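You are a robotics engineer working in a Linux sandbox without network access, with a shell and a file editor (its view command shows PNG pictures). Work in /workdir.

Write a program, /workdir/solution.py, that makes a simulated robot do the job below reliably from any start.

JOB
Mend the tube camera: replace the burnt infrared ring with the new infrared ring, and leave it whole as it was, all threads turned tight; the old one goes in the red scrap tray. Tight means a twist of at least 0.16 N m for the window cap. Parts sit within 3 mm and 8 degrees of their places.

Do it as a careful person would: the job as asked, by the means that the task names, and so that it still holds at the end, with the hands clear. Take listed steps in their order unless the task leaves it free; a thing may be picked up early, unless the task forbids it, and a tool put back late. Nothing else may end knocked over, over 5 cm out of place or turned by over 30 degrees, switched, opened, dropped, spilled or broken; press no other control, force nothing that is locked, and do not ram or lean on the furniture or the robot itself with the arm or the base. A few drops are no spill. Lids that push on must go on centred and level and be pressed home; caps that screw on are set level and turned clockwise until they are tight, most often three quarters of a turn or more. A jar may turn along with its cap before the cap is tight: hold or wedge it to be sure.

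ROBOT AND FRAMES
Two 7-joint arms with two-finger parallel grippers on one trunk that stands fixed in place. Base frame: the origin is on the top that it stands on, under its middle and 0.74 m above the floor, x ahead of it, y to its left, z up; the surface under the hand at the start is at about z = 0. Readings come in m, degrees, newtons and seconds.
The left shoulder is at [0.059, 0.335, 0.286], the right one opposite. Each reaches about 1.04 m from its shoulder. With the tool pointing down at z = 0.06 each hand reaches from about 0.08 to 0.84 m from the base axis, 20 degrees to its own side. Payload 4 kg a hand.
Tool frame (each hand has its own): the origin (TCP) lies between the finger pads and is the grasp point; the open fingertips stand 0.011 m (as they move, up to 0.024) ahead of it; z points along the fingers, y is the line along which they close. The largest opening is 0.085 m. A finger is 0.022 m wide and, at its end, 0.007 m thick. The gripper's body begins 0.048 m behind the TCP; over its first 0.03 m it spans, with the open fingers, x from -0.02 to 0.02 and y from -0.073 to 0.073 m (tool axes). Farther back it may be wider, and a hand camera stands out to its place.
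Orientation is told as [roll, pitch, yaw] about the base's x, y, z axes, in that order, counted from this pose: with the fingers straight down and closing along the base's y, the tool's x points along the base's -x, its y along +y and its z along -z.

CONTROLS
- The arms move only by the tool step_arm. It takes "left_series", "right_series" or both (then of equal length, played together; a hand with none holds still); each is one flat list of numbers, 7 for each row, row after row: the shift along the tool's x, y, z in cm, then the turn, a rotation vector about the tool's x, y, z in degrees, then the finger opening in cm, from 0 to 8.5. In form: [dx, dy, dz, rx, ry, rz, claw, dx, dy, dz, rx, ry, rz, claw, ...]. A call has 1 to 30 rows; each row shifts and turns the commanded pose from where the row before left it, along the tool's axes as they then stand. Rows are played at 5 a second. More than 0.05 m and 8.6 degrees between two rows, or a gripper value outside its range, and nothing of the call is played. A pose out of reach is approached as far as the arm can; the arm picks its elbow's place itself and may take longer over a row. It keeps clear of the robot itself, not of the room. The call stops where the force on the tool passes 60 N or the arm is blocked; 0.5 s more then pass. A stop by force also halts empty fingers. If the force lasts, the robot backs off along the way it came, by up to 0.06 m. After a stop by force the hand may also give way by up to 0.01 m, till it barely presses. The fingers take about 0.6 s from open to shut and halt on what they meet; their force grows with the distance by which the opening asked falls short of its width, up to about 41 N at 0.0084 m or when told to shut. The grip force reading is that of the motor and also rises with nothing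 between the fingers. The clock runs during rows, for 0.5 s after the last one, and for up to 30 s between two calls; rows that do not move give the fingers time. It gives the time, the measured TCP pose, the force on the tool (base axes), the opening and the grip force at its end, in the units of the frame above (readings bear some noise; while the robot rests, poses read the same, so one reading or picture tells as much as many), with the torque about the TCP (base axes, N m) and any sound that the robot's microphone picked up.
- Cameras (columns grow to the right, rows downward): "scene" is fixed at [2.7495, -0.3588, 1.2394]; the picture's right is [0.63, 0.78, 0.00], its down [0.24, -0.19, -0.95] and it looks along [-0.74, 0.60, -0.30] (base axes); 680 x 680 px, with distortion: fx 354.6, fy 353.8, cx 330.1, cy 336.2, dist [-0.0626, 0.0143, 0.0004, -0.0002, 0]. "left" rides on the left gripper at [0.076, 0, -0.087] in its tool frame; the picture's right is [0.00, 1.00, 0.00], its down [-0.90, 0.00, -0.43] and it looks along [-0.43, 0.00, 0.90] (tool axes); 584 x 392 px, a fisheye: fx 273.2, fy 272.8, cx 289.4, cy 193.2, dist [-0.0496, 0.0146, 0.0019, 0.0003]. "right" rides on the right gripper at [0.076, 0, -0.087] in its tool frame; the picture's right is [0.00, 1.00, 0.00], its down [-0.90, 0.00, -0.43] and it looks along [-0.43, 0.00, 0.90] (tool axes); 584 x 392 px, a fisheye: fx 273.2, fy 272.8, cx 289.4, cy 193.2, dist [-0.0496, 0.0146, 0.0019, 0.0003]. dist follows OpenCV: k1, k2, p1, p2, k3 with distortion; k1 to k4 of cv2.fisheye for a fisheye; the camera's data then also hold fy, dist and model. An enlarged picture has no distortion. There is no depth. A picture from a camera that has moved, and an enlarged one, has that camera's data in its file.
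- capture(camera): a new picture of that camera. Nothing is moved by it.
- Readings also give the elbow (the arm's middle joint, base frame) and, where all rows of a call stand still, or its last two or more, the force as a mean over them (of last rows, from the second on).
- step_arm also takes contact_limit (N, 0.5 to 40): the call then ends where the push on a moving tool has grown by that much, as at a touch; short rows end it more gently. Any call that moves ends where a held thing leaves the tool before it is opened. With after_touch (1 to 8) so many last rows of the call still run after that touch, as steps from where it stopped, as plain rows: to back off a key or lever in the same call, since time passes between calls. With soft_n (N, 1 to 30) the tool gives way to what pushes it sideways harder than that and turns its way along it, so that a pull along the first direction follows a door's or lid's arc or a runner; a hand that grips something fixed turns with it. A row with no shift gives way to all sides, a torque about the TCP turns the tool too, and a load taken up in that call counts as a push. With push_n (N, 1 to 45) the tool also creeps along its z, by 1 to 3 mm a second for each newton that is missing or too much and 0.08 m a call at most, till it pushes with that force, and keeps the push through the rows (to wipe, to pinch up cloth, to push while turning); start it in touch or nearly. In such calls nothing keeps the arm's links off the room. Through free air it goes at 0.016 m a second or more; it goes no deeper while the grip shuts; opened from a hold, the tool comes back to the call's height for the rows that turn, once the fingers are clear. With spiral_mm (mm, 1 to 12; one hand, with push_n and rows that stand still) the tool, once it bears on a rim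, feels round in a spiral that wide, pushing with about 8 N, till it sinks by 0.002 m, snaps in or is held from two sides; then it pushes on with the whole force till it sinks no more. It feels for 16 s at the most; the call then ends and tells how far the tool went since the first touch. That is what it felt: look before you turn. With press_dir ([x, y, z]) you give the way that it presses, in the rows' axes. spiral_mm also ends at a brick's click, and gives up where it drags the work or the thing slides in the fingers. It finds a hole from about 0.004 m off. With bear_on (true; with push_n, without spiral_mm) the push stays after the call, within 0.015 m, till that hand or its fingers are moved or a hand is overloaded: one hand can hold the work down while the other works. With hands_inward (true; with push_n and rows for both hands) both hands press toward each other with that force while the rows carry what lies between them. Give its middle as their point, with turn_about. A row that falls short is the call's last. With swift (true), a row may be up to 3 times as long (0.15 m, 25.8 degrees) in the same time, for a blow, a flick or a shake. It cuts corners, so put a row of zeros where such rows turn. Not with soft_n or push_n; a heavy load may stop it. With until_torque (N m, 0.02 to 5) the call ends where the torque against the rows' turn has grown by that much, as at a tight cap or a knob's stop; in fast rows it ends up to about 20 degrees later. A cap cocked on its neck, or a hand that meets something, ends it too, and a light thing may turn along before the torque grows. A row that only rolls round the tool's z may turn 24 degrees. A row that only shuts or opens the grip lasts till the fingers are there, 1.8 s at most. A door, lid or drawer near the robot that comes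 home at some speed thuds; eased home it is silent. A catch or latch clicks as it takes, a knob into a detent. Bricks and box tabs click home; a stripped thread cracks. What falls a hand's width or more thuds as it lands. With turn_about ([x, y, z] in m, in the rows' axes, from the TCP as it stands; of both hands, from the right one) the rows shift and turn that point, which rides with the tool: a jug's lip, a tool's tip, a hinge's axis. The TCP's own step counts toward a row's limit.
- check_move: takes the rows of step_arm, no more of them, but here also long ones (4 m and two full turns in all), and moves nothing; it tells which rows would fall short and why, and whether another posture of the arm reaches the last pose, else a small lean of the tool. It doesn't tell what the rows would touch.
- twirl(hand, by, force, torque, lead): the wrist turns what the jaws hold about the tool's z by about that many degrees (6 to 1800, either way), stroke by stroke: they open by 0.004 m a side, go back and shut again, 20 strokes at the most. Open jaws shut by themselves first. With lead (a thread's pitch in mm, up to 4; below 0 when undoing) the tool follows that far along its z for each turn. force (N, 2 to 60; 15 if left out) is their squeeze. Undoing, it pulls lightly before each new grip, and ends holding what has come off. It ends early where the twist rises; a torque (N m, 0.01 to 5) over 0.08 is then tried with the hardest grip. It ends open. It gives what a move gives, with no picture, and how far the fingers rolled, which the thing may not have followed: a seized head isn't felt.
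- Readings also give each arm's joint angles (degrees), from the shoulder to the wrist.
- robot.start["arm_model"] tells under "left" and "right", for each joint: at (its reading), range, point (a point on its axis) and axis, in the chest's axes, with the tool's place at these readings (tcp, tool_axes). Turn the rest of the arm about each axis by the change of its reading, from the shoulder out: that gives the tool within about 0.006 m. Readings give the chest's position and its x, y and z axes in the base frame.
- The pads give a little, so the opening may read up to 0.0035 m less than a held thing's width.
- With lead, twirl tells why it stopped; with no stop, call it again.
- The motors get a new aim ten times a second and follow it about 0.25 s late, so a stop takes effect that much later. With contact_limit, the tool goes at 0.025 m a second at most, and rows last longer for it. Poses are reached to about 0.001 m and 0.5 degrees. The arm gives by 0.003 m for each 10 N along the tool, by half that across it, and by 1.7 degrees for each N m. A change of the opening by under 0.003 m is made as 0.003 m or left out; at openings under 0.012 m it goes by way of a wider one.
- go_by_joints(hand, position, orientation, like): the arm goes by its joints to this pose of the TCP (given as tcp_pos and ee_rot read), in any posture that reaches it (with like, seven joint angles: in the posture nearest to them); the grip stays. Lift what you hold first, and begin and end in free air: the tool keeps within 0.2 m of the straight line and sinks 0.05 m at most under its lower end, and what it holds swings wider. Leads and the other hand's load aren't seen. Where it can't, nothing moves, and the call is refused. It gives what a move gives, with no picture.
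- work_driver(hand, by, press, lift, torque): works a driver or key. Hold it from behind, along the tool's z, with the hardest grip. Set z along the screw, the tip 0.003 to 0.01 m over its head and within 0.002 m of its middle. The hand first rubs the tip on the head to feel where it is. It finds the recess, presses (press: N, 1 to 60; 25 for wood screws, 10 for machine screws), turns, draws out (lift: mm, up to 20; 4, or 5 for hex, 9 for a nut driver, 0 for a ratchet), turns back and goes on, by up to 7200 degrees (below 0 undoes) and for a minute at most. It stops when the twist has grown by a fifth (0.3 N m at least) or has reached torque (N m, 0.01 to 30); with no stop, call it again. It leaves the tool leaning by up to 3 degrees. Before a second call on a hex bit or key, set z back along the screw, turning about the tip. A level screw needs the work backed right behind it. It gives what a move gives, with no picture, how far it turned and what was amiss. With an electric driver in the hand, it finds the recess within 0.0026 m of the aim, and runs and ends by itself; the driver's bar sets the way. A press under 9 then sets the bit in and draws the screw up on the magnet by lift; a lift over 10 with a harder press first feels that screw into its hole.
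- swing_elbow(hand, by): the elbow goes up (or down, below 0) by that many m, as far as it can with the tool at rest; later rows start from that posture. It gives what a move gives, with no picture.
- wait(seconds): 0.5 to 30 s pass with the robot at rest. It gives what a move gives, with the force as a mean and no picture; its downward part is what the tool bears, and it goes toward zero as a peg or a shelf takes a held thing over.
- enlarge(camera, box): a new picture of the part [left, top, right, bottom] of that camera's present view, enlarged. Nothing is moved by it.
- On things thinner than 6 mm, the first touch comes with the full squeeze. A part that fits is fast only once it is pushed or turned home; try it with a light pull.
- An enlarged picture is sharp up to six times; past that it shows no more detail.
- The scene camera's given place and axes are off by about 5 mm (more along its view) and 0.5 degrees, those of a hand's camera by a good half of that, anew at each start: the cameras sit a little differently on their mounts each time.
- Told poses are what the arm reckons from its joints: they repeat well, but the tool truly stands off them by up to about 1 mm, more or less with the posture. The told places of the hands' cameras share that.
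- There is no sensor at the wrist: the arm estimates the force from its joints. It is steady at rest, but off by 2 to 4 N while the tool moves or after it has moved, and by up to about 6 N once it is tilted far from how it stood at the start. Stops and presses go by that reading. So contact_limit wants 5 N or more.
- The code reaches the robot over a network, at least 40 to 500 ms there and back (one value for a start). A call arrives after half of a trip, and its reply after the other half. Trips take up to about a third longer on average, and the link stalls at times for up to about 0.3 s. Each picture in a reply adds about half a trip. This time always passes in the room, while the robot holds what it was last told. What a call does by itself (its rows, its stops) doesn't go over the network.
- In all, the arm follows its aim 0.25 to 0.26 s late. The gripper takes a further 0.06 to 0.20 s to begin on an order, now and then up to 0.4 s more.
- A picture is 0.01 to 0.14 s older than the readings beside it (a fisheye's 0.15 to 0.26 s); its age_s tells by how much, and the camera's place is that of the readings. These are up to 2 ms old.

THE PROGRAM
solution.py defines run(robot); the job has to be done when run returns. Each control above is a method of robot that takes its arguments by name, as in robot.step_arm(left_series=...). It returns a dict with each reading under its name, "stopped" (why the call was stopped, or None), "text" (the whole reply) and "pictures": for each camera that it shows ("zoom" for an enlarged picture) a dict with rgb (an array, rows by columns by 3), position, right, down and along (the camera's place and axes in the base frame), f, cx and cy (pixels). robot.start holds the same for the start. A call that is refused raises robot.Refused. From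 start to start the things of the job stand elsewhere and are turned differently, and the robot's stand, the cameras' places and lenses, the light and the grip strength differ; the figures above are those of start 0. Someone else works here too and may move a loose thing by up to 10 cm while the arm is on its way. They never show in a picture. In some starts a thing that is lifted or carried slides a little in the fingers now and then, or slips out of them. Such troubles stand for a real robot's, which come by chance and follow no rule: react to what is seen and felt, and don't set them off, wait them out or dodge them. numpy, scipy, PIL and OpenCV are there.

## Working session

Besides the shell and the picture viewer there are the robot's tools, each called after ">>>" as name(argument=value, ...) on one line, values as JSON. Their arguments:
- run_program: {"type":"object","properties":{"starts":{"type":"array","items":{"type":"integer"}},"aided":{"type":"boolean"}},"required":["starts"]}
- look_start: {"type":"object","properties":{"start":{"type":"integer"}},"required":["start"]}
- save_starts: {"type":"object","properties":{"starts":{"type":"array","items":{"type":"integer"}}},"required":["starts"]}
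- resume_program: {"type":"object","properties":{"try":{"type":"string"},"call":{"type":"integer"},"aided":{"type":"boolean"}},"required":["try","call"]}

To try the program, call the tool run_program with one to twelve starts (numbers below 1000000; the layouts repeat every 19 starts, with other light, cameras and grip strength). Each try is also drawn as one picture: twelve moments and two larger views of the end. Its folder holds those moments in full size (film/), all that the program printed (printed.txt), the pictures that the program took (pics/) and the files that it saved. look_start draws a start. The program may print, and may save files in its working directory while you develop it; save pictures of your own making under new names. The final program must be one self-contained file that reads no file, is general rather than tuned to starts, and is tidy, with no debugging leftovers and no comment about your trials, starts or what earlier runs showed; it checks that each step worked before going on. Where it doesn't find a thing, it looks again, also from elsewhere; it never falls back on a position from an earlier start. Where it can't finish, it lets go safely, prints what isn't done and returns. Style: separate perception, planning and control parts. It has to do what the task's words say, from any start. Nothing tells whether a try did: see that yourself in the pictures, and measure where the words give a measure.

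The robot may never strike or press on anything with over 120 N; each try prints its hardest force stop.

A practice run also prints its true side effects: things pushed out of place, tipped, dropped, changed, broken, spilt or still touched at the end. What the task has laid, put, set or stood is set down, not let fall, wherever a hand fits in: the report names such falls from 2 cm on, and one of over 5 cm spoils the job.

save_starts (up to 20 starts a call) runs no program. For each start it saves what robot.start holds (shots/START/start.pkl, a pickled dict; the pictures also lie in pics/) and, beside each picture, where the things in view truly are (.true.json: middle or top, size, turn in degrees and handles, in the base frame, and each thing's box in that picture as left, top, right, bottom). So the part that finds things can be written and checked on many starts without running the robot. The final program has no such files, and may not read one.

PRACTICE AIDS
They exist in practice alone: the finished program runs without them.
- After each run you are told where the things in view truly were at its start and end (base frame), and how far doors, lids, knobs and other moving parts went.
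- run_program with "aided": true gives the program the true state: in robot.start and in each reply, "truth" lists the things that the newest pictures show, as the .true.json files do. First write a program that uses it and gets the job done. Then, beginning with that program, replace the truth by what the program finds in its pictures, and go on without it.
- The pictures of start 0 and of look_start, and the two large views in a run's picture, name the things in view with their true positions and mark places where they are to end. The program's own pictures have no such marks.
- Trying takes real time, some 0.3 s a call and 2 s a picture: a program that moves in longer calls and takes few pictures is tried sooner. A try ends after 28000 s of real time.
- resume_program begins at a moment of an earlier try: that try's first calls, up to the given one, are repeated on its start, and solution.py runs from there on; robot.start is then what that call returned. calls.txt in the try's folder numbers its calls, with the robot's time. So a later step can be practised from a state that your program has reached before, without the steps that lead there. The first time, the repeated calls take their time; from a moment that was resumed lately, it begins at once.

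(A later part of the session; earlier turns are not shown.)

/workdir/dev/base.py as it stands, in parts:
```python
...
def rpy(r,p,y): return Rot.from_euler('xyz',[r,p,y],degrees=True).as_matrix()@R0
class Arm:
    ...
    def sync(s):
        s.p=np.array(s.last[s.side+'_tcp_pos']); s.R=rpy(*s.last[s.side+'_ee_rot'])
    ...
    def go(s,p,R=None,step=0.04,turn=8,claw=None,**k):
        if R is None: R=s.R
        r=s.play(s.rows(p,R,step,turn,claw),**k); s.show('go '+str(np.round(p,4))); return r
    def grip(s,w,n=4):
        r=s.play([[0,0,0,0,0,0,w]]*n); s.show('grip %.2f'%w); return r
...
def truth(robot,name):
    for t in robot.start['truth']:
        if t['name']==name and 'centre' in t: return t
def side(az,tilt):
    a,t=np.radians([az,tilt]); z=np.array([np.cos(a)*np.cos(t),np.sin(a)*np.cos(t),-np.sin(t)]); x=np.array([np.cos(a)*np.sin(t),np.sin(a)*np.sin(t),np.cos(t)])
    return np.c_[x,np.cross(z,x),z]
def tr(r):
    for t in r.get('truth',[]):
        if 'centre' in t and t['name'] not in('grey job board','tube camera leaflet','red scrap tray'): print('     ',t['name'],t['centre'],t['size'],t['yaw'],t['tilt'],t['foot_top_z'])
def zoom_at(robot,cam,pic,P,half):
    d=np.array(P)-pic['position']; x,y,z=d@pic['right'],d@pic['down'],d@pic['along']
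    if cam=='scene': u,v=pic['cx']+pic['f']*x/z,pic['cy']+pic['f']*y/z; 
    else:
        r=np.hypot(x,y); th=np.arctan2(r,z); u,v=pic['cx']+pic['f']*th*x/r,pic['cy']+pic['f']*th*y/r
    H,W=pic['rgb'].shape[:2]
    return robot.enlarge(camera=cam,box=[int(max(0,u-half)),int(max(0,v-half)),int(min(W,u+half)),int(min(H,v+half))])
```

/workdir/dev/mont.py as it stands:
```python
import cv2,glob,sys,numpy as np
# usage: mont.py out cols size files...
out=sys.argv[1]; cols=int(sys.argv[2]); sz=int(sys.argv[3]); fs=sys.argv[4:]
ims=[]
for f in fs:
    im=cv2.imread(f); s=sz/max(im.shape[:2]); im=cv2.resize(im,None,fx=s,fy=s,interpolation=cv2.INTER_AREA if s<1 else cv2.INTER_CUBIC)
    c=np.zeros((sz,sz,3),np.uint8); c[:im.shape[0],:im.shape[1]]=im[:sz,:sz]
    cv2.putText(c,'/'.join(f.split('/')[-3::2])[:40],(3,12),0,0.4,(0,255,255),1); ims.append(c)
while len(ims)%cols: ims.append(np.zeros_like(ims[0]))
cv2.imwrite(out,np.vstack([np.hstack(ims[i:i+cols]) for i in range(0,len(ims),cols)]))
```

```bash
cd /workdir; cut -c1-230 runs/004_start3/printed.txt | head -36; python3 dev/mont.py /tmp/a.png 3 500 $(ls runs/004_start3/pics/*.png | grep -v 000_ | head -6)
```

```text
go [ 0.552 -0.247  0.28 ] t 3.0 p [0.5526, -0.2472, 0.2797] r [-0.3, 0.1, -90.0] F [1.5, 0.1, -1.4] T [-0.03, 0.27, 0.05] w 0.0851 gf 0.0 j [-9.6, 31.3, -32.9, 74.4, 16.5, 79.2, 67.4] stop None
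go [ 0.552 -0.171  0.136] t 5.8 p [0.5528, -0.1709, 0.1367] r [2.4, 82.1, -87.7] F [3.6, 1.1, 1.7] T [-0.15, -0.09, 0.75] w 0.0851 gf 0.1 j [-48.2, 85.3, -60.8, 88.7, -18.6, 53.3, 120.7] stop None
go [ 0.552 -0.131  0.061] t 7.0 p [0.5508, -0.1311, 0.0593] r [-1.2, 81.8, -91.2] F [2.9, 1.7, -0.4] T [0.01, 0.02, 0.7] w 0.0851 gf 0.0 j [-43.8, 93.9, -58.5, 86.4, -16.4, 48.4, 125.2] stop None
go [ 0.552 -0.051  0.056] t 8.8 p [0.5524, -0.0506, 0.0568] r [1.2, 82.0, -88.6] F [1.7, 0.6, 0.8] T [0.14, -0.06, 0.49] w 0.0851 gf 0.0 j [-36.4, 96.7, -61.8, 87.9, -17.8, 39.1, 126.0] stop None
grip 0.00 t 11.0 p [0.5519, -0.0504, 0.0568] r [1.4, 82.0, -88.4] F [1.9, 0.8, 0.9] T [0.11, -0.11, 0.33] w 0.0512 gf 40.3 j [-36.5, 96.7, -61.9, 88.1, -17.8, 38.9, 126.0] stop None
go [ 0.552 -0.047  0.25 ] t 14.5 p [0.5219, 0.0032, 0.2665] r [0.5, -0.4, -70.9] F [0.5, 1.4, 0.8] T [-0.26, 0.11, 0.09] w 0.0851 gf 0.0 j [10.5, 71.6, -112.0, 60.4, 84.1, 117.3, 175.2] stop None
go [ 0.552 -0.047  0.14 ] t 16.1 p [0.5379, -0.0254, 0.1943] r [0.4, -0.2, -70.9] F [0.1, -2.2, 0.9] T [0.26, 0.03, 0.11] w 0.0851 gf 0.0 j [14.3, 81.8, -117.3, 60.8, 96.7, 117.6, 175.6] stop None
time: 16.1
left_tcp_pos: [0.5379, -0.0254, 0.1943]
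left_ee_rot: [0.4, -0.2, -70.9]
left_ft_force: [0.1, -2.2, 0.9]
left_ft_torque: [0.26, 0.03, 0.11]
left_grip_width: 0.0851
left_grasp_force: 0.0
left_joint angles: [14.3, 81.8, -117.3, 60.8, 96.7, 117.6, 175.6]
left_elbow: [0.466, 0.2419, 0.3522]
left hand out of reach, approached as far as the arm can: row 5 (row 5: joint 6, 7 at its end (1 is at the shoulder); short by 0.02 m and 0.0 degrees)
right_tcp_pos: [0.5519, -0.0505, 0.0568]
right_ee_rot: [1.4, 82.0, -88.4]
right_ft_force: [2.0, 0.0, 0.9]
right_ft_torque: [0.16, 0.0, 0.68]
right_grip_width: 0.0512
right_grasp_force: 40.8
right_joint angles: [-36.5, 96.7, -61.9, 88.1, -17.8, 38.9, 126.0]
right_elbow: [0.3909, -0.5861, 0.242]
left joints allow a turn about the tool's z of: [0.0, -350.0]
chest position: [0.0, -0.0002, 0.2856]
chest axes: [[1.0, 0.0, 0.0], [0.0, 1.0, 0.0], [0.0, 0.0, 1.0]]
grip 0.00 t 18.8 p [0.538, -0.0253, 0.1944] r [0.4, -0.3, -70.9] F [-0.1, -2.3, 0.9] T [0.28, -0.02, 0.12] w 0.0 gf 28.8 j [14.3, 81.8, -117.3, 60.8, 96.7, 117.5, 175.6] stop None
go [ 0.538  -0.0253  0.1984] t 19.6 p [0.5382, -0.025, 0.1987] r [0.3, -0.3, -70.5] F [-0.3, -0.8, 0.3] T [0.09, -0.01, -0.01] w 0.0 gf 29.0 j [13.6, 79.8, -114.0, 60.2, 93.3, 115.5, 175.4] stop None
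    holder [1.3, 0.1, 1.0] [0.5521, -0.0506, 0.0567]
go [ 0.5382 -0.025   0.2027] t 20.6 p [0.5376, -0.0245, 0.2019] r [0.3, -0.3, -70.5] F [-0.8, -0.5, 0.2] T [0.12, -0.13, -0.03] w 0.0 gf 28.8 j [13.0, 78.3, -111.3, 60.1, 90.4, 113.9, 175.3] stop None
    holder [1.8, -0.3, 1.1] [0.5521, -0.0506, 0.0567]
go [ 0.5376 -0.0245  0.2059] t 21.5 p [0.5367, -0.0251, 0.2058] r [0.3, -0.3, -70.5] F [-0.9, 0.6, -0.5] T [-0.07, 0.0, 0.03] w 0.0 gf 28.8 j [14.3, 80.2, -116.5, 59.9, 95.1, 117.4, 175.4] stop None
    holder [1.6, 0.6, 0.8] [0.5521, -0.0506, 0.0567]
go [ 0.5367 -0.0251  0.2098] t 22.5 p [0.5366, -0.025, 0.2099] r [0.3, -0.3, -70.5] F [-1.0, -0.2, -1.2] T [0.11, -0.08, -0.12] w 0.0 gf 29.4 j [14.4, 79.7, -116.4, 59.3, 94.9, 117.6, 175.6] stop None
```

View /tmp/a.png

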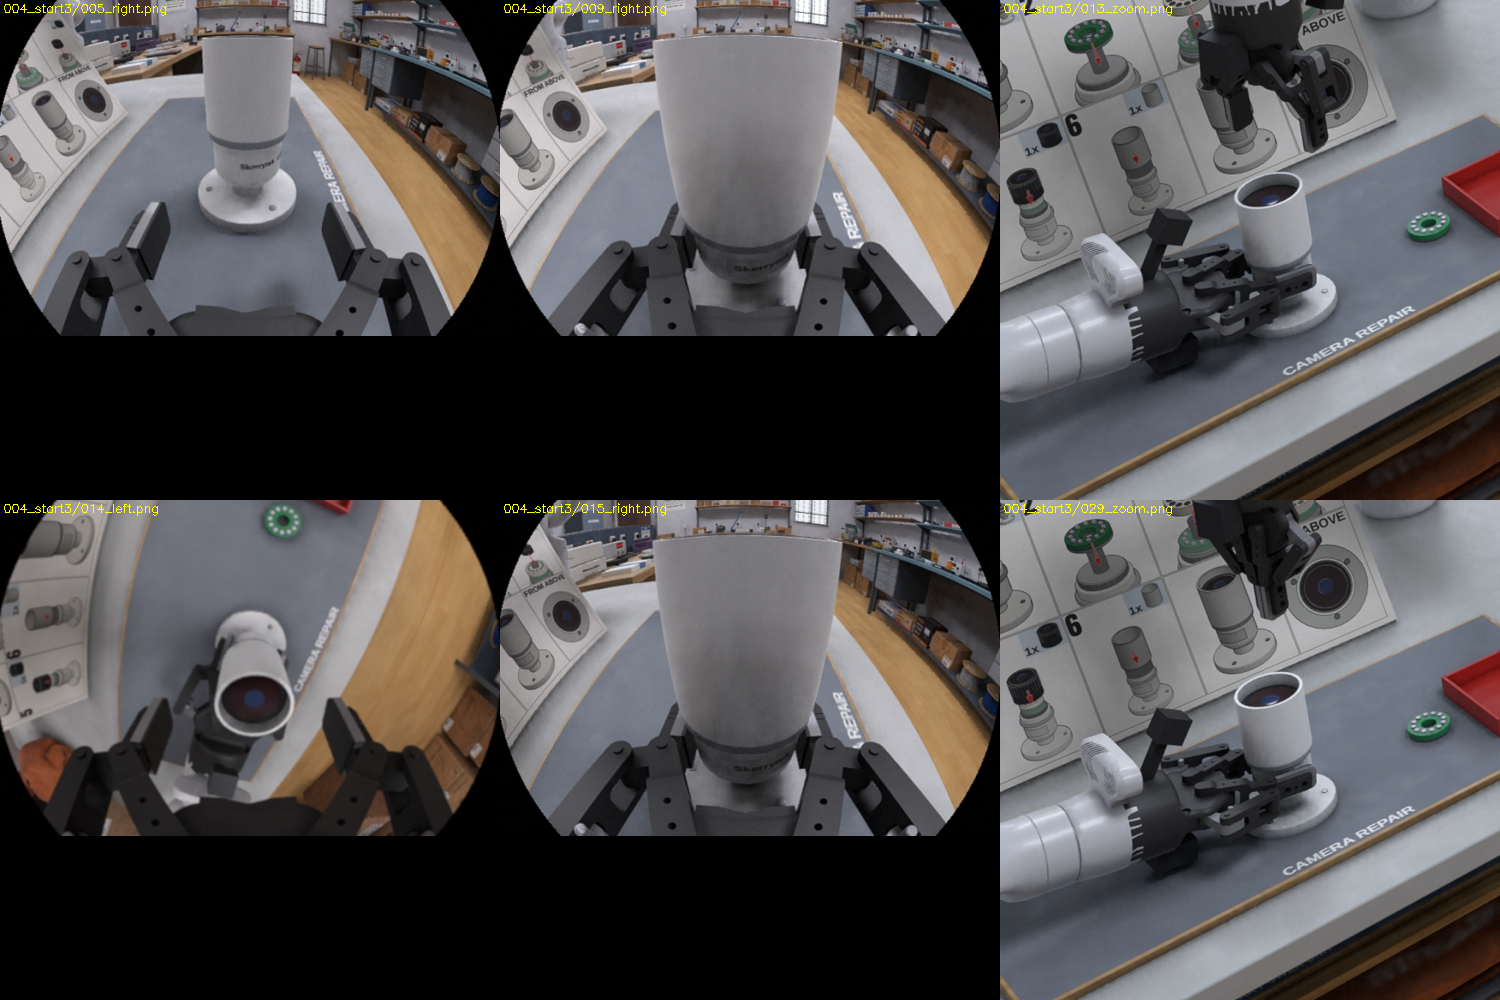

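```bash
cd /workdir; cat dev/base.py > solution.py; cat >> solution.py <<'EOF'
def run(robot):
    c=np.array(truth(robot,'tube camera')['centre']); sc=robot.start['pictures']['scene']
    a=Arm(robot,'right'); b=Arm(robot,'left')
    H=side(90,8); g=np.array([c[0],c[1]-0.004,0.056])
    a.go([c[0],c[1]-0.2,0.28],rpy(0,0,-90))
    a.go(g+[0,-0.12,0.08],H); a.go(g+[0,-0.08,0.005],H)
    a.go(g,H,step=0.02); a.grip(0,5)
    b.go([c[0],c[1],0.22],rpy(0,0,90)); b.go([c[0],c[1],0.14],step=0.02); print(b.last['text'])
    zoom_at(robot,'scene',sc,c+[0,0,0.03],45)
    b.grip(0,5)
    for i in range(10):
        b.go(b.p+[0,0,0.004]); print('    holder',b.last['right_ft_force'],b.last['right_tcp_pos'])
    tr(zoom_at(robot,'scene',sc,c+[0,0,0.03],45))
    b.go(b.p+[0,0,0.04],step=0.01)
    tr(robot.capture(camera='right'))
EOF
```

```text
(no output)
```

>>> run_program(starts=[3], aided=true)

```text
start 3: the program ran to its end; ended at 28 s after 22 calls; force stops 0; side effects: tube base is still touched; tube shade is still touched; picture: runs/005_start3/film.png
truly, at the start (base frame, m): tube camera middle [0.552, -0.047, 0.067], turned 38.0 degrees; new infrared ring middle [0.536, 0.107, 0.015], turned 73.0 degrees; window cap middle [0.552, -0.047, 0.111], turned 38.0 degrees; sun shade middle [0.552, -0.047, 0.111], turned 38.0 degrees; red scrap tray top [0.545, 0.198, 0.013], turned 90.0 degrees; red scrap tray middle [0.545, 0.198, 0.02], turned 90.0 degrees; tube camera leaflet middle [0.218, -0.019, 0.133], turned 90.0 degrees; grey job board middle [0.515, -0.03, 0.005], turned 90.0 degrees
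truly, at the end (base frame, m): tube camera middle [0.552, -0.047, 0.067], turned 37.0 degrees; new infrared ring middle [0.536, 0.107, 0.014], turned 73.0 degrees; window cap middle [0.552, -0.047, 0.111], turned 37.0 degrees; sun shade middle [0.552, -0.047, 0.191], turned 38.0 degrees; red scrap tray top [0.545, 0.198, 0.013], turned 90.0 degrees; grey job board middle [0.515, -0.03, 0.005], turned 90.0 degrees; red scrap tray middle [0.545, 0.198, 0.02], turned 90.0 degrees; tube camera leaflet middle [0.218, -0.019, 0.133], turned 90.0 degrees
0.3 j [32.8, 50.5, -10.7, 58.7, 9.0, 71.7, 47.5] stop None
    holder [1.8, 0.5, 12.6] [0.5512, -0.0497, 0.0628]
go [ 0.5509 -0.0459  0.1501] t 22.0 p [0.5526, -0.0475, 0.1613] r [-0.2, 0.2, 89.9] F [-1.9, -0.1, -1.0] T [0.03, -0.33, 0.07] w 0.0582 gf 40.5 j [32.7, 49.7, -11.0, 57.4, 8.7, 73.3, 47.8] stop None
    holder [5.3, -0.1, 1.0] [0.5523, -0.0512, 0.056]
go [ 0.5526 -0.0475  0.1653] t 22.9 p [0.5515, -0.0467, 0.164] r [-0.1, 0.1, 89.9] F [-1.4, -1.5, -0.8] T [0.22, -0.21, -0.07] w 0.0582 gf 41.4 j [32.7, 49.6, -11.0, 57.1, 8.7, 73.9, 47.8] stop None
    holder [6.1, 0.5, 1.1] [0.5522, -0.0512, 0.056]
go [ 0.5515 -0.0467  0.168 ] t 23.7 p [0.5516, -0.0466, 0.1681] r [-0.1, 0.0, 89.9] F [-0.8, -1.5, -2.1] T [0.19, -0.02, -0.11] w 0.0582 gf 40.5 j [32.7, 49.4, -11.0, 56.7, 8.6, 74.5, 47.9] stop None
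    holder [6.7, -0.4, 0.9] [0.5522, -0.0511, 0.056]
go [ 0.5516 -0.0466  0.1721] t 24.5 p [0.5518, -0.0468, 0.172] r [-0.1, 0.1, 89.9] F [-0.6, -1.6, -2.6] T [0.17, -0.09, -0.14] w 0.0582 gf 41.0 j [32.7, 49.3, -11.0, 56.3, 8.6, 75.0, 47.9] stop None
    holder [6.3, -0.1, 1.4] [0.5521, -0.0512, 0.056]
go [ 0.5518 -0.0468  0.176 ] t 25.3 p [0.5515, -0.0468, 0.1754] r [-0.1, 0.0, 89.9] F [0.6, -1.2, -2.2] T [0.17, 0.08, -0.1] w 0.0582 gf 40.4 j [32.7, 49.1, -11.0, 55.9, 8.6, 75.6, 47.9] stop None
    holder [6.0, -0.7, 0.7] [0.5521, -0.0511, 0.056]
go [ 0.5515 -0.0468  0.1794] t 26.1 p [0.5513, -0.0463, 0.1802] r [0.0, 0.0, 89.9] F [1.7, -1.2, -1.4] T [0.14, 0.18, -0.15] w 0.0582 gf 40.8 j [32.7, 48.9, -11.1, 55.5, 8.6, 76.2, 48.0] stop None
    holder [6.4, -0.2, 1.3] [0.552, -0.0512, 0.056]
      tube camera [0.552, -0.047, 0.067] [0.086, 0.086, 0.116] 37.0 0 [0.009, 0.125]
      new infrared ring [0.536, 0.107, 0.015] [0.041, 0.041, 0.011] 73.0 0 [0.009, 0.02]
      window cap [0.552, -0.047, 0.111] [0.052, 0.052, 0.043] 37.0 0 [0.089, 0.132]
      sun shade [0.552, -0.047, 0.151] [0.059, 0.059, 0.064] 38.0 0 [0.119, 0.183]
go [ 0.5513 -0.0463  0.2202] t 27.9 p [0.5519, -0.0464, 0.2202] r [-0.1, 0.1, 89.9] F [0.4, -1.3, -1.6] T [0.18, 0.11, -0.09] w 0.0582 gf 40.6 j [32.9, 47.6, -11.2, 50.7, 8.3, 82.3, 48.4] stop None
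      tube camera [0.552, -0.047, 0.067] [0.086, 0.086, 0.116] 37.0 0 [0.009, 0.125]
      new infrared ring [0.536, 0.107, 0.015] [0.041, 0.041, 0.011] 73.0 0 [0.009, 0.02]
      window cap [0.552, -0.047, 0.111] [0.052, 0.052, 0.043] 37.0 0 [0.089, 0.132]
      sun shade [0.552, -0.047, 0.191] [0.059, 0.059, 0.064] 38.0 0 [0.159, 0.223]
```

```bash
cd /workdir; d=$(ls -d runs/* | tail -1); cut -c1-200 $d/printed.txt | sed -n '6,7p;24,60p'; python3 dev/mont.py /tmp/a.png 3 500 $(ls $d/pics/*.png | grep -v 000_ | head -6)
```

```text
go [ 0.552 -0.047  0.22 ] t 14.2 p [0.5524, -0.0476, 0.2202] r [0.0, 0.0, 90.1] F [0.3, 1.6, 1.6] T [-0.3, 0.08, 0.01] w 0.0851 gf 0.0 j [33.2, 47.8, -10.8, 50.1, 8.1, 82.6, 48.3] stop None
go [ 0.552 -0.047  0.14 ] t 15.8 p [0.5517, -0.0464, 0.1402] r [0.0, 0.0, 89.9] F [-0.4, -1.4, 1.8] T [0.16, -0.03, 0.1] w 0.0851 gf 0.0 j [32.7, 50.8, -10.8, 59.2, 8.8, 70.6, 47.6] stop None
right_elbow: [0.3908, -0.5861, 0.244]
left joints allow a turn about the tool's z of: [150.0, -250.0]
chest position: [0.0, -0.0002, 0.2856]
chest axes: [[1.0, 0.0, 0.0], [0.0, 1.0, 0.0], [0.0, 0.0, 1.0]]
grip 0.00 t 18.0 p [0.5516, -0.0464, 0.1404] r [-0.1, 0.0, 89.9] F [-1.0, -1.3, 2.3] T [0.28, -0.1, 0.08] w 0.0582 gf 41.0 j [32.7, 50.8, -10.8, 59.3, 8.9, 70.6, 47.6] stop None
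go [ 0.5516 -0.0464  0.1444] t 18.8 p [0.5508, -0.046, 0.1405] r [0.0, -0.1, 89.9] F [0.1, -1.7, -4.5] T [0.19, -0.09, 0.08] w 0.0582 gf 40.8 j [32.7, 50.7, -10.8, 59.3, 8.9, 70.7, 47.6] stop None
    holder [3.1, 0.6, 0.7] [0.5512, -0.0505, 0.0567]
go [ 0.5508 -0.046   0.1445] t 19.6 p [0.5512, -0.046, 0.1426] r [-0.1, -0.2, 89.9] F [0.2, -1.4, -11.2] T [0.27, -0.1, 0.0] w 0.0582 gf 40.8 j [32.8, 50.7, -10.7, 59.0, 8.9, 71.1, 47.6] stop None
    holder [3.2, 0.4, 6.6] [0.5512, -0.0504, 0.059]
go [ 0.5512 -0.046   0.1466] t 20.4 p [0.5516, -0.0464, 0.1448] r [0.0, -0.3, 89.9] F [-0.4, -1.2, -14.9] T [0.26, -0.23, -0.02] w 0.0582 gf 40.5 j [32.8, 50.7, -10.7, 58.6, 9.0, 71.6, 47.6] stop None
    holder [2.2, -0.2, 8.9] [0.5515, -0.0506, 0.0608]
go [ 0.5516 -0.0464  0.1488] t 21.2 p [0.5509, -0.0459, 0.1461] r [0.0, -0.3, 90.0] F [-0.1, -0.7, -17.9] T [0.23, -0.31, -0.06] w 0.0582 gf 40.3 j [32.8, 50.5, -10.7, 58.7, 9.0, 71.7, 47.5] stop None
    holder [1.8, 0.5, 12.6] [0.5512, -0.0497, 0.0628]
go [ 0.5509 -0.0459  0.1501] t 22.0 p [0.5526, -0.0475, 0.1613] r [-0.2, 0.2, 89.9] F [-1.9, -0.1, -1.0] T [0.03, -0.33, 0.07] w 0.0582 gf 40.5 j [32.7, 49.7, -11.0, 57.4, 8.7, 73.3, 47.8] stop None
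    holder [5.3, -0.1, 1.0] [0.5523, -0.0512, 0.056]
go [ 0.5526 -0.0475  0.1653] t 22.9 p [0.5515, -0.0467, 0.164] r [-0.1, 0.1, 89.9] F [-1.4, -1.5, -0.8] T [0.22, -0.21, -0.07] w 0.0582 gf 41.4 j [32.7, 49.6, -11.0, 57.1, 8.7, 73.9, 47.8] stop None
    holder [6.1, 0.5, 1.1] [0.5522, -0.0512, 0.056]
go [ 0.5515 -0.0467  0.168 ] t 23.7 p [0.5516, -0.0466, 0.1681] r [-0.1, 0.0, 89.9] F [-0.8, -1.5, -2.1] T [0.19, -0.02, -0.11] w 0.0582 gf 40.5 j [32.7, 49.4, -11.0, 56.7, 8.6, 74.5, 47.9] stop None
    holder [6.7, -0.4, 0.9] [0.5522, -0.0511, 0.056]
go [ 0.5516 -0.0466  0.1721] t 24.5 p [0.5518, -0.0468, 0.172] r [-0.1, 0.1, 89.9] F [-0.6, -1.6, -2.6] T [0.17, -0.09, -0.14] w 0.0582 gf 41.0 j [32.7, 49.3, -11.0, 56.3, 8.6, 75.0, 47.9] stop None
    holder [6.3, -0.1, 1.4] [0.5521, -0.0512, 0.056]
go [ 0.5518 -0.0468  0.176 ] t 25.3 p [0.5515, -0.0468, 0.1754] r [-0.1, 0.0, 89.9] F [0.6, -1.2, -2.2] T [0.17, 0.08, -0.1] w 0.0582 gf 40.4 j [32.7, 49.1, -11.0, 55.9, 8.6, 75.6, 47.9] stop None
    holder [6.0, -0.7, 0.7] [0.5521, -0.0511, 0.056]
go [ 0.5515 -0.0468  0.1794] t 26.1 p [0.5513, -0.0463, 0.1802] r [0.0, 0.0, 89.9] F [1.7, -1.2, -1.4] T [0.14, 0.18, -0.15] w 0.0582 gf 40.8 j [32.7, 48.9, -11.1, 55.5, 8.6, 76.2, 48.0] stop None
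    holder [6.4, -0.2, 1.3] [0.552, -0.0512, 0.056]
      tube camera [0.552, -0.047, 0.067] [0.086, 0.086, 0.116] 37.0 0 [0.009, 0.125]
      new infrared ring [0.536, 0.107, 0.015] [0.041, 0.041, 0.011] 73.0 0 [0.009, 0.02]
      window cap [0.552, -0.047, 0.111] [0.052, 0.052, 0.043] 37.0 0 [0.089, 0.132]
      sun shade [0.552, -0.047, 0.151] [0.059, 0.059, 0.064] 38.0 0 [0.119, 0.183]
go [ 0.5513 -0.0463  0.2202] t 27.9 p [0.5519, -0.0464, 0.2202] r [-0.1, 0.1, 89.9] F [0.4, -1.3, -1.6] T [0.18, 0.11, -0.09] w 0.0582 gf 40.6 j [32.9, 47.6, -11.2, 50.7, 8.3, 82.3, 48.4] stop None
      tube camera [0.552, -0.047, 0.067] [0.086, 0.086, 0.116] 37.0 0 [0.009, 0.125]
      new infrared ring [0.536, 0.107, 0.015] [0.041, 0.041, 0.011] 73.0 0 [0.009, 0.02]
      window cap [0.552, -0.047, 0.111] [0.052, 0.052, 0.043] 37.0 0 [0.089, 0.132]
      sun shade [0.552, -0.047, 0.191] [0.059, 0.059, 0.064] 38.0 0 [0.159, 0.223]
```

View /tmp/a.png

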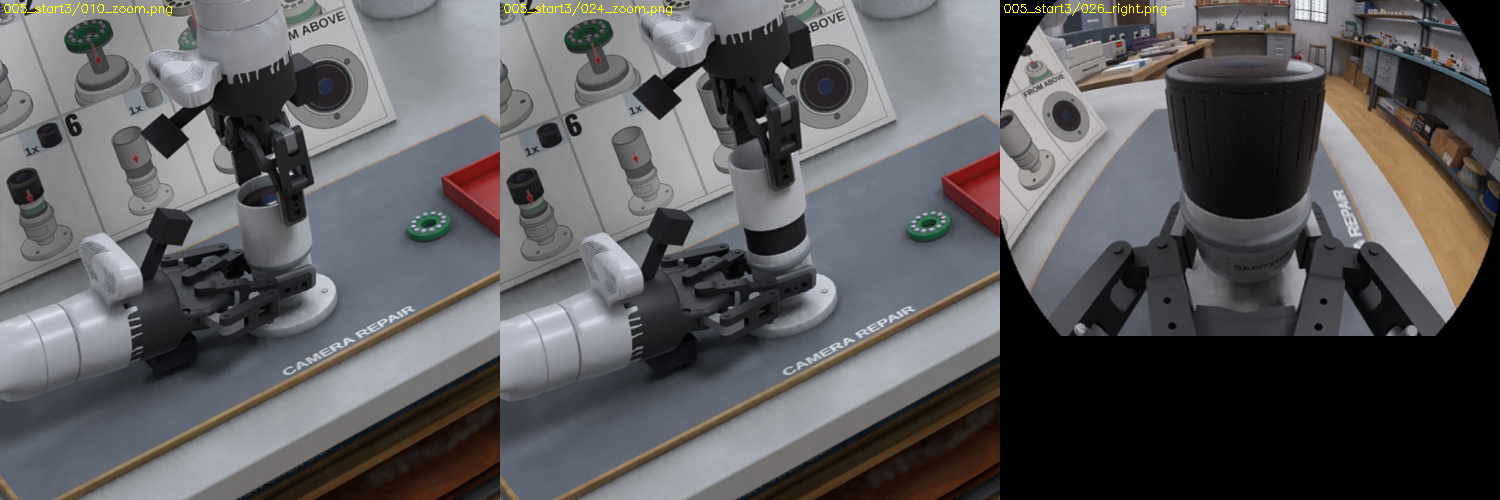

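```bash
cd /workdir; cat dev/base.py > solution.py; cat >> solution.py <<'EOF'
def run(robot):
    c=np.array([0.552,-0.047,0.067]); sc=pickle.load(open('/workdir/shots/3/start.pkl','rb'))['pictures']['scene'] if 0 else None
    a=Arm(robot,'right'); b=Arm(robot,'left'); a.claw=0; b.claw=0
    D=rpy(0,0,90)
    b.go([0.42,0.16,0.22],D); b.go([0.42,0.16,0.08],D); b.go([0.42,0.16,0.06],D,contact_limit=6); b.grip(8.5)
    b.go([0.42,0.16,0.2],D); b.go([c[0],c[1],0.2],D); tr(robot.capture(camera='left'))
    b.go([c[0],c[1],0.128],D,step=0.02,claw=7); robot.capture(camera='left')
    r=robot.twirl(hand='left',by=-1080,force=30,lead=-2); print(r['text']); b.last=r; b.sync(); b.claw=r['left_grip_width']*100-0.5
    tr(robot.capture(camera='right'))
    tr(robot.enlarge(camera='scene',box=[60,380,200,520]))
EOF
```

```text
(no output)
```

>>> resume_program(try="005_start3", call=22, aided=true)

```text
start 3: the program ran to its end; ended at 104 s after 12 calls; force stops 0; side effects: tube base is still touched; picture: runs/006_start3/film.png
truly, at the start (base frame, m): tube camera middle [0.552, -0.047, 0.067], turned 38.0 degrees; new infrared ring middle [0.536, 0.107, 0.015], turned 73.0 degrees; window cap middle [0.552, -0.047, 0.111], turned 38.0 degrees; sun shade middle [0.552, -0.047, 0.111], turned 38.0 degrees; red scrap tray top [0.545, 0.198, 0.013], turned 90.0 degrees; red scrap tray middle [0.545, 0.198, 0.02], turned 90.0 degrees; tube camera leaflet middle [0.218, -0.019, 0.133], turned 90.0 degrees; grey job board middle [0.515, -0.03, 0.005], turned 90.0 degrees
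truly, at the end (base frame, m): tube camera middle [0.552, -0.047, 0.067], turned 36.0 degrees; new infrared ring middle [0.536, 0.107, 0.015], turned 73.0 degrees; window cap middle [0.552, -0.047, 0.114], turned 86.0 degrees; sun shade middle [0.421, 0.159, 0.041], turned 38.0 degrees; red scrap tray top [0.545, 0.198, 0.013], turned 90.0 degrees; grey job board middle [0.515, -0.03, 0.005], turned 90.0 degrees; red scrap tray middle [0.545, 0.198, 0.02], turned 90.0 degrees; tube camera leaflet middle [0.218, -0.019, 0.133], turned 90.0 degrees
0.6] T [-0.01, -0.37, 0.1] w 0.0851 gf 0.1 j [18.2, 32.7, -9.4, 114.2, 9.2, 33.7, 55.7] stop None
go [0.42 0.16 0.2 ] t 37.8 p [0.4197, 0.1597, 0.1996] r [0.1, 0.0, 89.9] F [-1.5, 0.0, 0.3] T [-0.02, -0.22, -0.04] w 0.0851 gf 0.0 j [15.0, 19.8, -13.3, 104.3, 5.3, 56.6, 59.5] stop None
go [ 0.552 -0.047  0.2  ] t 39.8 p [0.5511, -0.0483, 0.1993] r [0.3, -0.2, 89.9] F [-0.5, -0.3, 0.0] T [-0.12, 0.02, 0.04] w 0.0851 gf 0.0 j [32.8, 48.8, -12.0, 52.2, 9.1, 80.2, 47.8] stop None
      tube camera [0.552, -0.047, 0.067] [0.086, 0.086, 0.116] 37.0 0 [0.009, 0.125]
      new infrared ring [0.536, 0.107, 0.015] [0.041, 0.041, 0.011] 73.0 0 [0.009, 0.02]
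      window cap [0.552, -0.047, 0.111] [0.052, 0.052, 0.043] 37.0 0 [0.089, 0.132]
      sun shade [0.421, 0.159, 0.041] [0.059, 0.059, 0.064] 38.0 0 [0.009, 0.073]
go [ 0.552 -0.047  0.128] t 41.4 p [0.5534, -0.0458, 0.1291] r [-0.1, 0.2, 89.9] F [0.6, 0.3, 0.3] T [-0.1, 0.15, 0.08] w 0.0704 gf 0.0 j [32.0, 51.5, -11.8, 60.0, 9.8, 69.2, 47.2] stop None
time: 103.9
left_tcp_pos: [0.5516, -0.0474, 0.1338]
left_ee_rot: [-0.4, 0.7, -40.4]
left_ft_force: [1.4, -1.1, -1.4]
left_mean force: [1.38, -1.23, -1.33]
left_ft_torque: [0.22, 0.19, 0.12]
left_grip_width: 0.0643
left_grasp_force: 0.0
left_joint angles: [51.5, 53.7, 34.2, 59.5, -28.3, 74.9, -160.8]
left_elbow: [0.277, 0.067, 0.5322]
right_tcp_pos: [0.5515, -0.0511, 0.0562]
right_ee_rot: [-1.3, 81.7, -91.1]
right_ft_force: [2.7, 0.4, -0.5]
right_mean force: [2.74, 1.33, -0.85]
right_ft_torque: [0.34, 0.09, 0.61]
right_grip_width: 0.0509
right_grasp_force: 39.0
right_joint angles: [-36.5, 96.5, -61.7, 88.2, -17.8, 38.7, 125.6]
right_elbow: [0.3909, -0.5861, 0.244]
chest position: [0.0, -0.0002, 0.2856]
chest axes: [[1.0, 0.0, 0.0], [0.0, 1.0, 0.0], [0.0, 0.0, 1.0]]
fingers rolled: -770.0
strokes: 5
      tube camera [0.552, -0.047, 0.067] [0.086, 0.086, 0.116] 36.0 0 [0.009, 0.125]
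      new infrared ring [0.536, 0.107, 0.015] [0.041, 0.041, 0.011] 73.0 0 [0.009, 0.02]
      window cap [0.552, -0.047, 0.114] [0.052, 0.052, 0.043] 86.0 0 [0.092, 0.135]
      sun shade [0.421, 0.159, 0.041] [0.059, 0.059, 0.064] 38.0 0 [0.009, 0.073]
      tube camera [0.552, -0.047, 0.067] [0.086, 0.086, 0.116] 36.0 0 [0.009, 0.125]
      new infrared ring [0.536, 0.107, 0.015] [0.041, 0.041, 0.011] 73.0 0 [0.009, 0.02]
      window cap [0.552, -0.047, 0.114] [0.052, 0.052, 0.043] 86.0 0 [0.092, 0.135]
      sun shade [0.421, 0.159, 0.041] [0.059, 0.059, 0.064] 38.0 0 [0.009, 0.073]
```

```bash
cd /workdir; d=$(ls -d runs/* | tail -1); cut -c1-400 $d/printed.txt; ls $d/pics; python3 dev/mont.py /tmp/a.png 2 584 $(ls $d/pics/*.png | tail -4)
```

```text
go [0.42 0.16 0.22] t 30.9 p [0.4195, 0.1595, 0.2199] r [0.0, 0.0, 89.9] F [0.1, 0.5, -0.9] T [0.1, -0.08, -0.06] w 0.0582 gf 41.0 j [14.7, 18.2, -13.8, 102.3, 4.9, 60.0, 59.8] stop None
go [0.42 0.16 0.08] t 32.4 p [0.4197, 0.1595, 0.0799] r [-0.1, 0.0, 89.9] F [-0.6, -0.6, -0.2] T [0.13, 0.0, 0.07] w 0.0582 gf 40.5 j [18.1, 31.6, -9.8, 113.6, 8.9, 35.4, 56.3] stop None
go [0.42 0.16 0.06] t 33.8 p [0.4204, 0.1603, 0.0699] r [-0.1, 0.0, 90.0] F [-2.6, -0.5, 2.1] T [0.01, -0.22, 0.15] w 0.0582 gf 41.0 j [18.2, 32.8, -9.6, 114.0, 9.3, 33.9, 56.1] stop stopped in row 1 (left hand): the force on the tool changed by as much as was asked; the commanded pose now lies on the row's line, as far along as the tool got
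grip 8.50 t 36.4 p [0.4196, 0.1613, 0.0701] r [-0.1, 0.0, 90.5] F [-1.9, -0.4, -0.6] T [-0.01, -0.37, 0.1] w 0.0851 gf 0.1 j [18.2, 32.7, -9.4, 114.2, 9.2, 33.7, 55.7] stop None
go [0.42 0.16 0.2 ] t 37.8 p [0.4197, 0.1597, 0.1996] r [0.1, 0.0, 89.9] F [-1.5, 0.0, 0.3] T [-0.02, -0.22, -0.04] w 0.0851 gf 0.0 j [15.0, 19.8, -13.3, 104.3, 5.3, 56.6, 59.5] stop None
go [ 0.552 -0.047  0.2  ] t 39.8 p [0.5511, -0.0483, 0.1993] r [0.3, -0.2, 89.9] F [-0.5, -0.3, 0.0] T [-0.12, 0.02, 0.04] w 0.0851 gf 0.0 j [32.8, 48.8, -12.0, 52.2, 9.1, 80.2, 47.8] stop None
      tube camera [0.552, -0.047, 0.067] [0.086, 0.086, 0.116] 37.0 0 [0.009, 0.125]
      new infrared ring [0.536, 0.107, 0.015] [0.041, 0.041, 0.011] 73.0 0 [0.009, 0.02]
      window cap [0.552, -0.047, 0.111] [0.052, 0.052, 0.043] 37.0 0 [0.089, 0.132]
      sun shade [0.421, 0.159, 0.041] [0.059, 0.059, 0.064] 38.0 0 [0.009, 0.073]
go [ 0.552 -0.047  0.128] t 41.4 p [0.5534, -0.0458, 0.1291] r [-0.1, 0.2, 89.9] F [0.6, 0.3, 0.3] T [-0.1, 0.15, 0.08] w 0.0704 gf 0.0 j [32.0, 51.5, -11.8, 60.0, 9.8, 69.2, 47.2] stop None
time: 103.9
left_tcp_pos: [0.5516, -0.0474, 0.1338]
left_ee_rot: [-0.4, 0.7, -40.4]
left_ft_force: [1.4, -1.1, -1.4]
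left_mean force: [1.38, -1.23, -1.33]
left_ft_torque: [0.22, 0.19, 0.12]
left_grip_width: 0.0643
left_grasp_force: 0.0
left_joint angles: [51.5, 53.7, 34.2, 59.5, -28.3, 74.9, -160.8]
left_elbow: [0.277, 0.067, 0.5322]
right_tcp_pos: [0.5515, -0.0511, 0.0562]
right_ee_rot: [-1.3, 81.7, -91.1]
right_ft_force: [2.7, 0.4, -0.5]
right_mean force: [2.74, 1.33, -0.85]
right_ft_torque: [0.34, 0.09, 0.61]
right_grip_width: 0.0509
right_grasp_force: 39.0
right_joint angles: [-36.5, 96.5, -61.7, 88.2, -17.8, 38.7, 125.6]
right_elbow: [0.3909, -0.5861, 0.244]
chest position: [0.0, -0.0002, 0.2856]
chest axes: [[1.0, 0.0, 0.0], [0.0, 1.0, 0.0], [0.0, 0.0, 1.0]]
fingers rolled: -770.0
strokes: 5
      tube camera [0.552, -0.047, 0.067] [0.086, 0.086, 0.116] 36.0 0 [0.009, 0.125]
      new infrared ring [0.536, 0.107, 0.015] [0.041, 0.041, 0.011] 73.0 0 [0.009, 0.02]
      window cap [0.552, -0.047, 0.114] [0.052, 0.052, 0.043] 86.0 0 [0.092, 0.135]
      sun shade [0.421, 0.159, 0.041] [0.059, 0.059, 0.064] 38.0 0 [0.009, 0.073]
      tube camera [0.552, -0.047, 0.067] [0.086, 0.086, 0.116] 36.0 0 [0.009, 0.125]
      new infrared ring [0.536, 0.107, 0.015] [0.041, 0.041, 0.011] 73.0 0 [0.009, 0.02]
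      window cap [0.552, -0.047, 0.114] [0.052, 0.052, 0.043] 86.0 0 [0.092, 0.135]
      sun shade [0.421, 0.159, 0.041] [0.059, 0.059, 0.064] 38.0 0 [0.009, 0.073]
027_right.json
027_right.png
036_left.json
036_left.png
039_left.json
039_left.png
042_right.json
042_right.png
043_zoom.json
043_zoom.png
```

View /tmp/a.png

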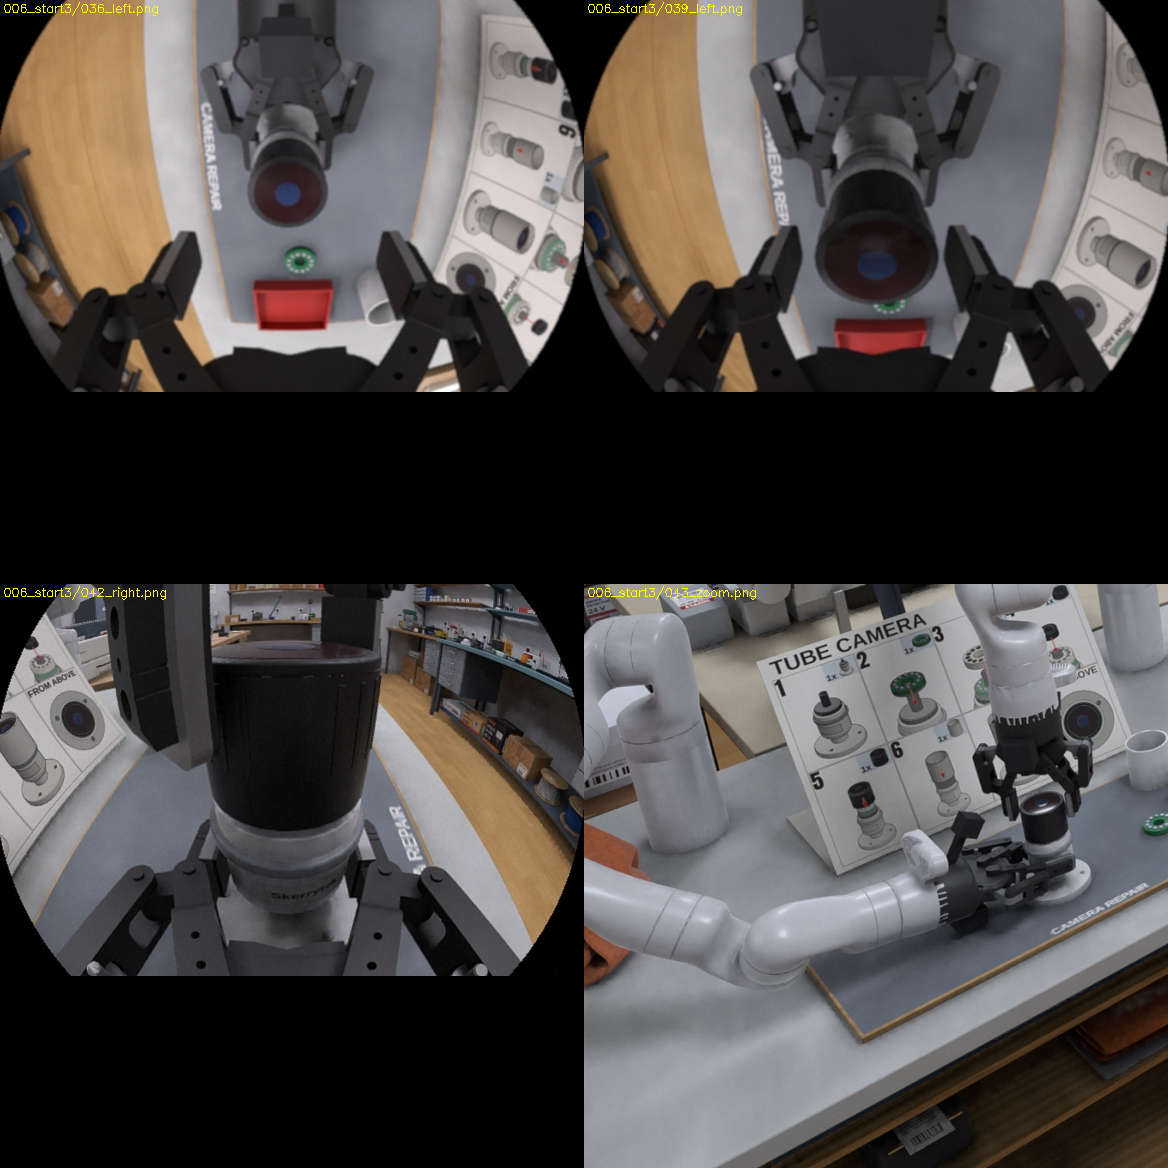

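```bash
cd /workdir; cat >> dev/base.py <<'EOF'
def short(r): return ' | '.join(l for l in r['text'].split('\n') if not l.startswith(('right_','chest','left_elbow')))
def turn_to(b,p,yaw,cur,claw=None):
    n=int(np.ceil(abs(yaw-cur)/120)) or 1
    p0=b.p.copy()
    for i in range(1,n+1): b.go(p0+(np.array(p)-p0)*i/n,rpy(0,0,cur+(yaw-cur)*i/n),claw=claw)
EOF
cat dev/base.py > solution.py; cat >> solution.py <<'EOF'
def run(robot):
    c=np.array([0.552,-0.047,0.067])
    a=Arm(robot,'right'); b=Arm(robot,'left'); a.claw=0
    for k in range(3):
        r=robot.twirl(hand='left',by=-1080,force=30,lead=-1.5); print(short(r)); b.last=r; b.sync()
        tr(robot.capture(camera='right'))
        if r['left_grasp_force']>5: break
    b.claw=4.6
    b.go(b.p+[0,0,0.06],step=0.01)
    tr(robot.capture(camera='right'))
    robot.enlarge(camera='right',box=[190,50,390,250])
EOF
```

```text
(no output)
```

>>> resume_program(try="006_start3", call=34, aided=true)

```text
start 3: the program ran to its end; ended at 142 s after 5 calls; force stops 0; side effects: tube base is still touched; tube front is still touched; picture: runs/007_start3/film.png
truly, at the start (base frame, m): tube camera middle [0.552, -0.047, 0.067], turned 38.0 degrees; new infrared ring middle [0.536, 0.107, 0.015], turned 73.0 degrees; window cap middle [0.552, -0.047, 0.111], turned 38.0 degrees; sun shade middle [0.552, -0.047, 0.111], turned 38.0 degrees; red scrap tray top [0.545, 0.198, 0.013], turned 90.0 degrees; red scrap tray middle [0.545, 0.198, 0.02], turned 90.0 degrees; tube camera leaflet middle [0.218, -0.019, 0.133], turned 90.0 degrees; grey job board middle [0.515, -0.03, 0.005], turned 90.0 degrees
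truly, at the end (base frame, m): tube camera middle [0.552, -0.047, 0.067], turned 35.0 degrees; new infrared ring middle [0.536, 0.107, 0.015], turned 73.0 degrees; lamp diffuser middle [0.552, -0.047, 0.113], turned 35.0 degrees; lens collar middle [0.552, -0.047, 0.123], turned 35.0 degrees; window cap middle [0.553, -0.046, 0.181], turned 86.0 degrees; sun shade middle [0.421, 0.159, 0.041], turned 38.0 degrees; burnt infrared ring middle [0.552, -0.047, 0.103], turned 35.0 degrees; red scrap tray top [0.545, 0.198, 0.013], turned 90.0 degrees; grey job board middle [0.515, -0.03, 0.005], turned 90.0 degrees; red scrap tray middle [0.545, 0.198, 0.02], turned 90.0 degrees; tube camera leaflet middle [0.218, -0.019, 0.133], turned 90.0 degrees
time: 139.6 | left_tcp_pos: [0.5522, -0.0465, 0.1412] | left_ee_rot: [0.3, 0.0, -40.3] | left_ft_force: [-0.7, -0.3, -1.0] | left_ft_torque: [-0.02, -0.19, -0.09] | left_grip_width: 0.0515 | left_grasp_force: 40.0 | left_joint angles: [51.6, 52.5, 33.3, 60.1, -26.6, 74.1, -161.8] | fingers rolled: -360.0 | strokes: 3 | stopped: it has come off its thread and is still held
      tube camera [0.552, -0.047, 0.067] [0.086, 0.086, 0.116] 35.0 0 [0.009, 0.125]
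      new infrared ring [0.536, 0.107, 0.015] [0.041, 0.041, 0.011] 73.0 0 [0.009, 0.02]
      window cap [0.553, -0.047, 0.121] [0.052, 0.052, 0.043] 86.0 1 [0.099, 0.143]
      sun shade [0.421, 0.159, 0.041] [0.059, 0.059, 0.064] 38.0 0 [0.009, 0.073]
go [ 0.5522 -0.0465  0.2012] t 141.6 p [0.5526, -0.0462, 0.2018] r [0.3, 0.0, -40.3] F [0.5, -1.6, 0.6] T [0.19, 0.09, 0.01] w 0.0515 gf 25.4 j [50.9, 49.7, 34.1, 54.1, -25.2, 82.3, -163.4] stop None
      tube camera [0.552, -0.047, 0.067] [0.086, 0.086, 0.116] 35.0 0 [0.009, 0.125]
      new infrared ring [0.536, 0.107, 0.015] [0.041, 0.041, 0.011] 73.0 0 [0.009, 0.02]
      lamp diffuser [0.552, -0.047, 0.113] [0.041, 0.041, 0.009] 35.0 0 [0.108, 0.117]
      lens collar [0.552, -0.047, 0.123] [0.025, 0.025, 0.011] 35.0 0 [0.117, 0.128]
      window cap [0.553, -0.046, 0.181] [0.052, 0.052, 0.043] 86.0 1 [0.159, 0.203]
      sun shade [0.421, 0.159, 0.041] [0.059, 0.059, 0.064] 38.0 0 [0.009, 0.073]
      burnt infrared ring [0.552, -0.047, 0.103] [0.041, 0.041, 0.011] 35.0 0 [0.097, 0.108]
```

```bash
cd /workdir; d=$(ls -d runs/* | tail -1); cut -c1-700 $d/printed.txt; tail -3 $d/calls.txt; python3 dev/mont.py /tmp/a.png 2 584 $(ls $d/pics/*.png | tail -2)
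```

```text
time: 139.6 | left_tcp_pos: [0.5522, -0.0465, 0.1412] | left_ee_rot: [0.3, 0.0, -40.3] | left_ft_force: [-0.7, -0.3, -1.0] | left_ft_torque: [-0.02, -0.19, -0.09] | left_grip_width: 0.0515 | left_grasp_force: 40.0 | left_joint angles: [51.6, 52.5, 33.3, 60.1, -26.6, 74.1, -161.8] | fingers rolled: -360.0 | strokes: 3 | stopped: it has come off its thread and is still held
      tube camera [0.552, -0.047, 0.067] [0.086, 0.086, 0.116] 35.0 0 [0.009, 0.125]
      new infrared ring [0.536, 0.107, 0.015] [0.041, 0.041, 0.011] 73.0 0 [0.009, 0.02]
      window cap [0.553, -0.047, 0.121] [0.052, 0.052, 0.043] 86.0 1 [0.099, 0.143]
      sun shade [0.421, 0.159, 0.041] [0.059, 0.059, 0.064] 38.0 0 [0.009, 0.073]
go [ 0.5522 -0.0465  0.2012] t 141.6 p [0.5526, -0.0462, 0.2018] r [0.3, 0.0, -40.3] F [0.5, -1.6, 0.6] T [0.19, 0.09, 0.01] w 0.0515 gf 25.4 j [50.9, 49.7, 34.1, 54.1, -25.2, 82.3, -163.4] stop None
      tube camera [0.552, -0.047, 0.067] [0.086, 0.086, 0.116] 35.0 0 [0.009, 0.125]
      new infrared ring [0.536, 0.107, 0.015] [0.041, 0.041, 0.011] 73.0 0 [0.009, 0.02]
      lamp diffuser [0.552, -0.047, 0.113] [0.041, 0.041, 0.009] 35.0 0 [0.108, 0.117]
      lens collar [0.552, -0.047, 0.123] [0.025, 0.025, 0.011] 35.0 0 [0.117, 0.128]
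      window cap [0.553, -0.046, 0.181] [0.052, 0.052, 0.043] 86.0 1 [0.159, 0.203]
      sun shade [0.421, 0.159, 0.041] [0.059, 0.059, 0.064] 38.0 0 [0.009, 0.073]
      burnt infrared ring [0.552, -0.047, 0.103] [0.041, 0.041, 0.011] 35.0 0 [0.097, 0.108]
37 141.6 s step_arm
38 141.7 s capture
39 141.9 s enlarge
```

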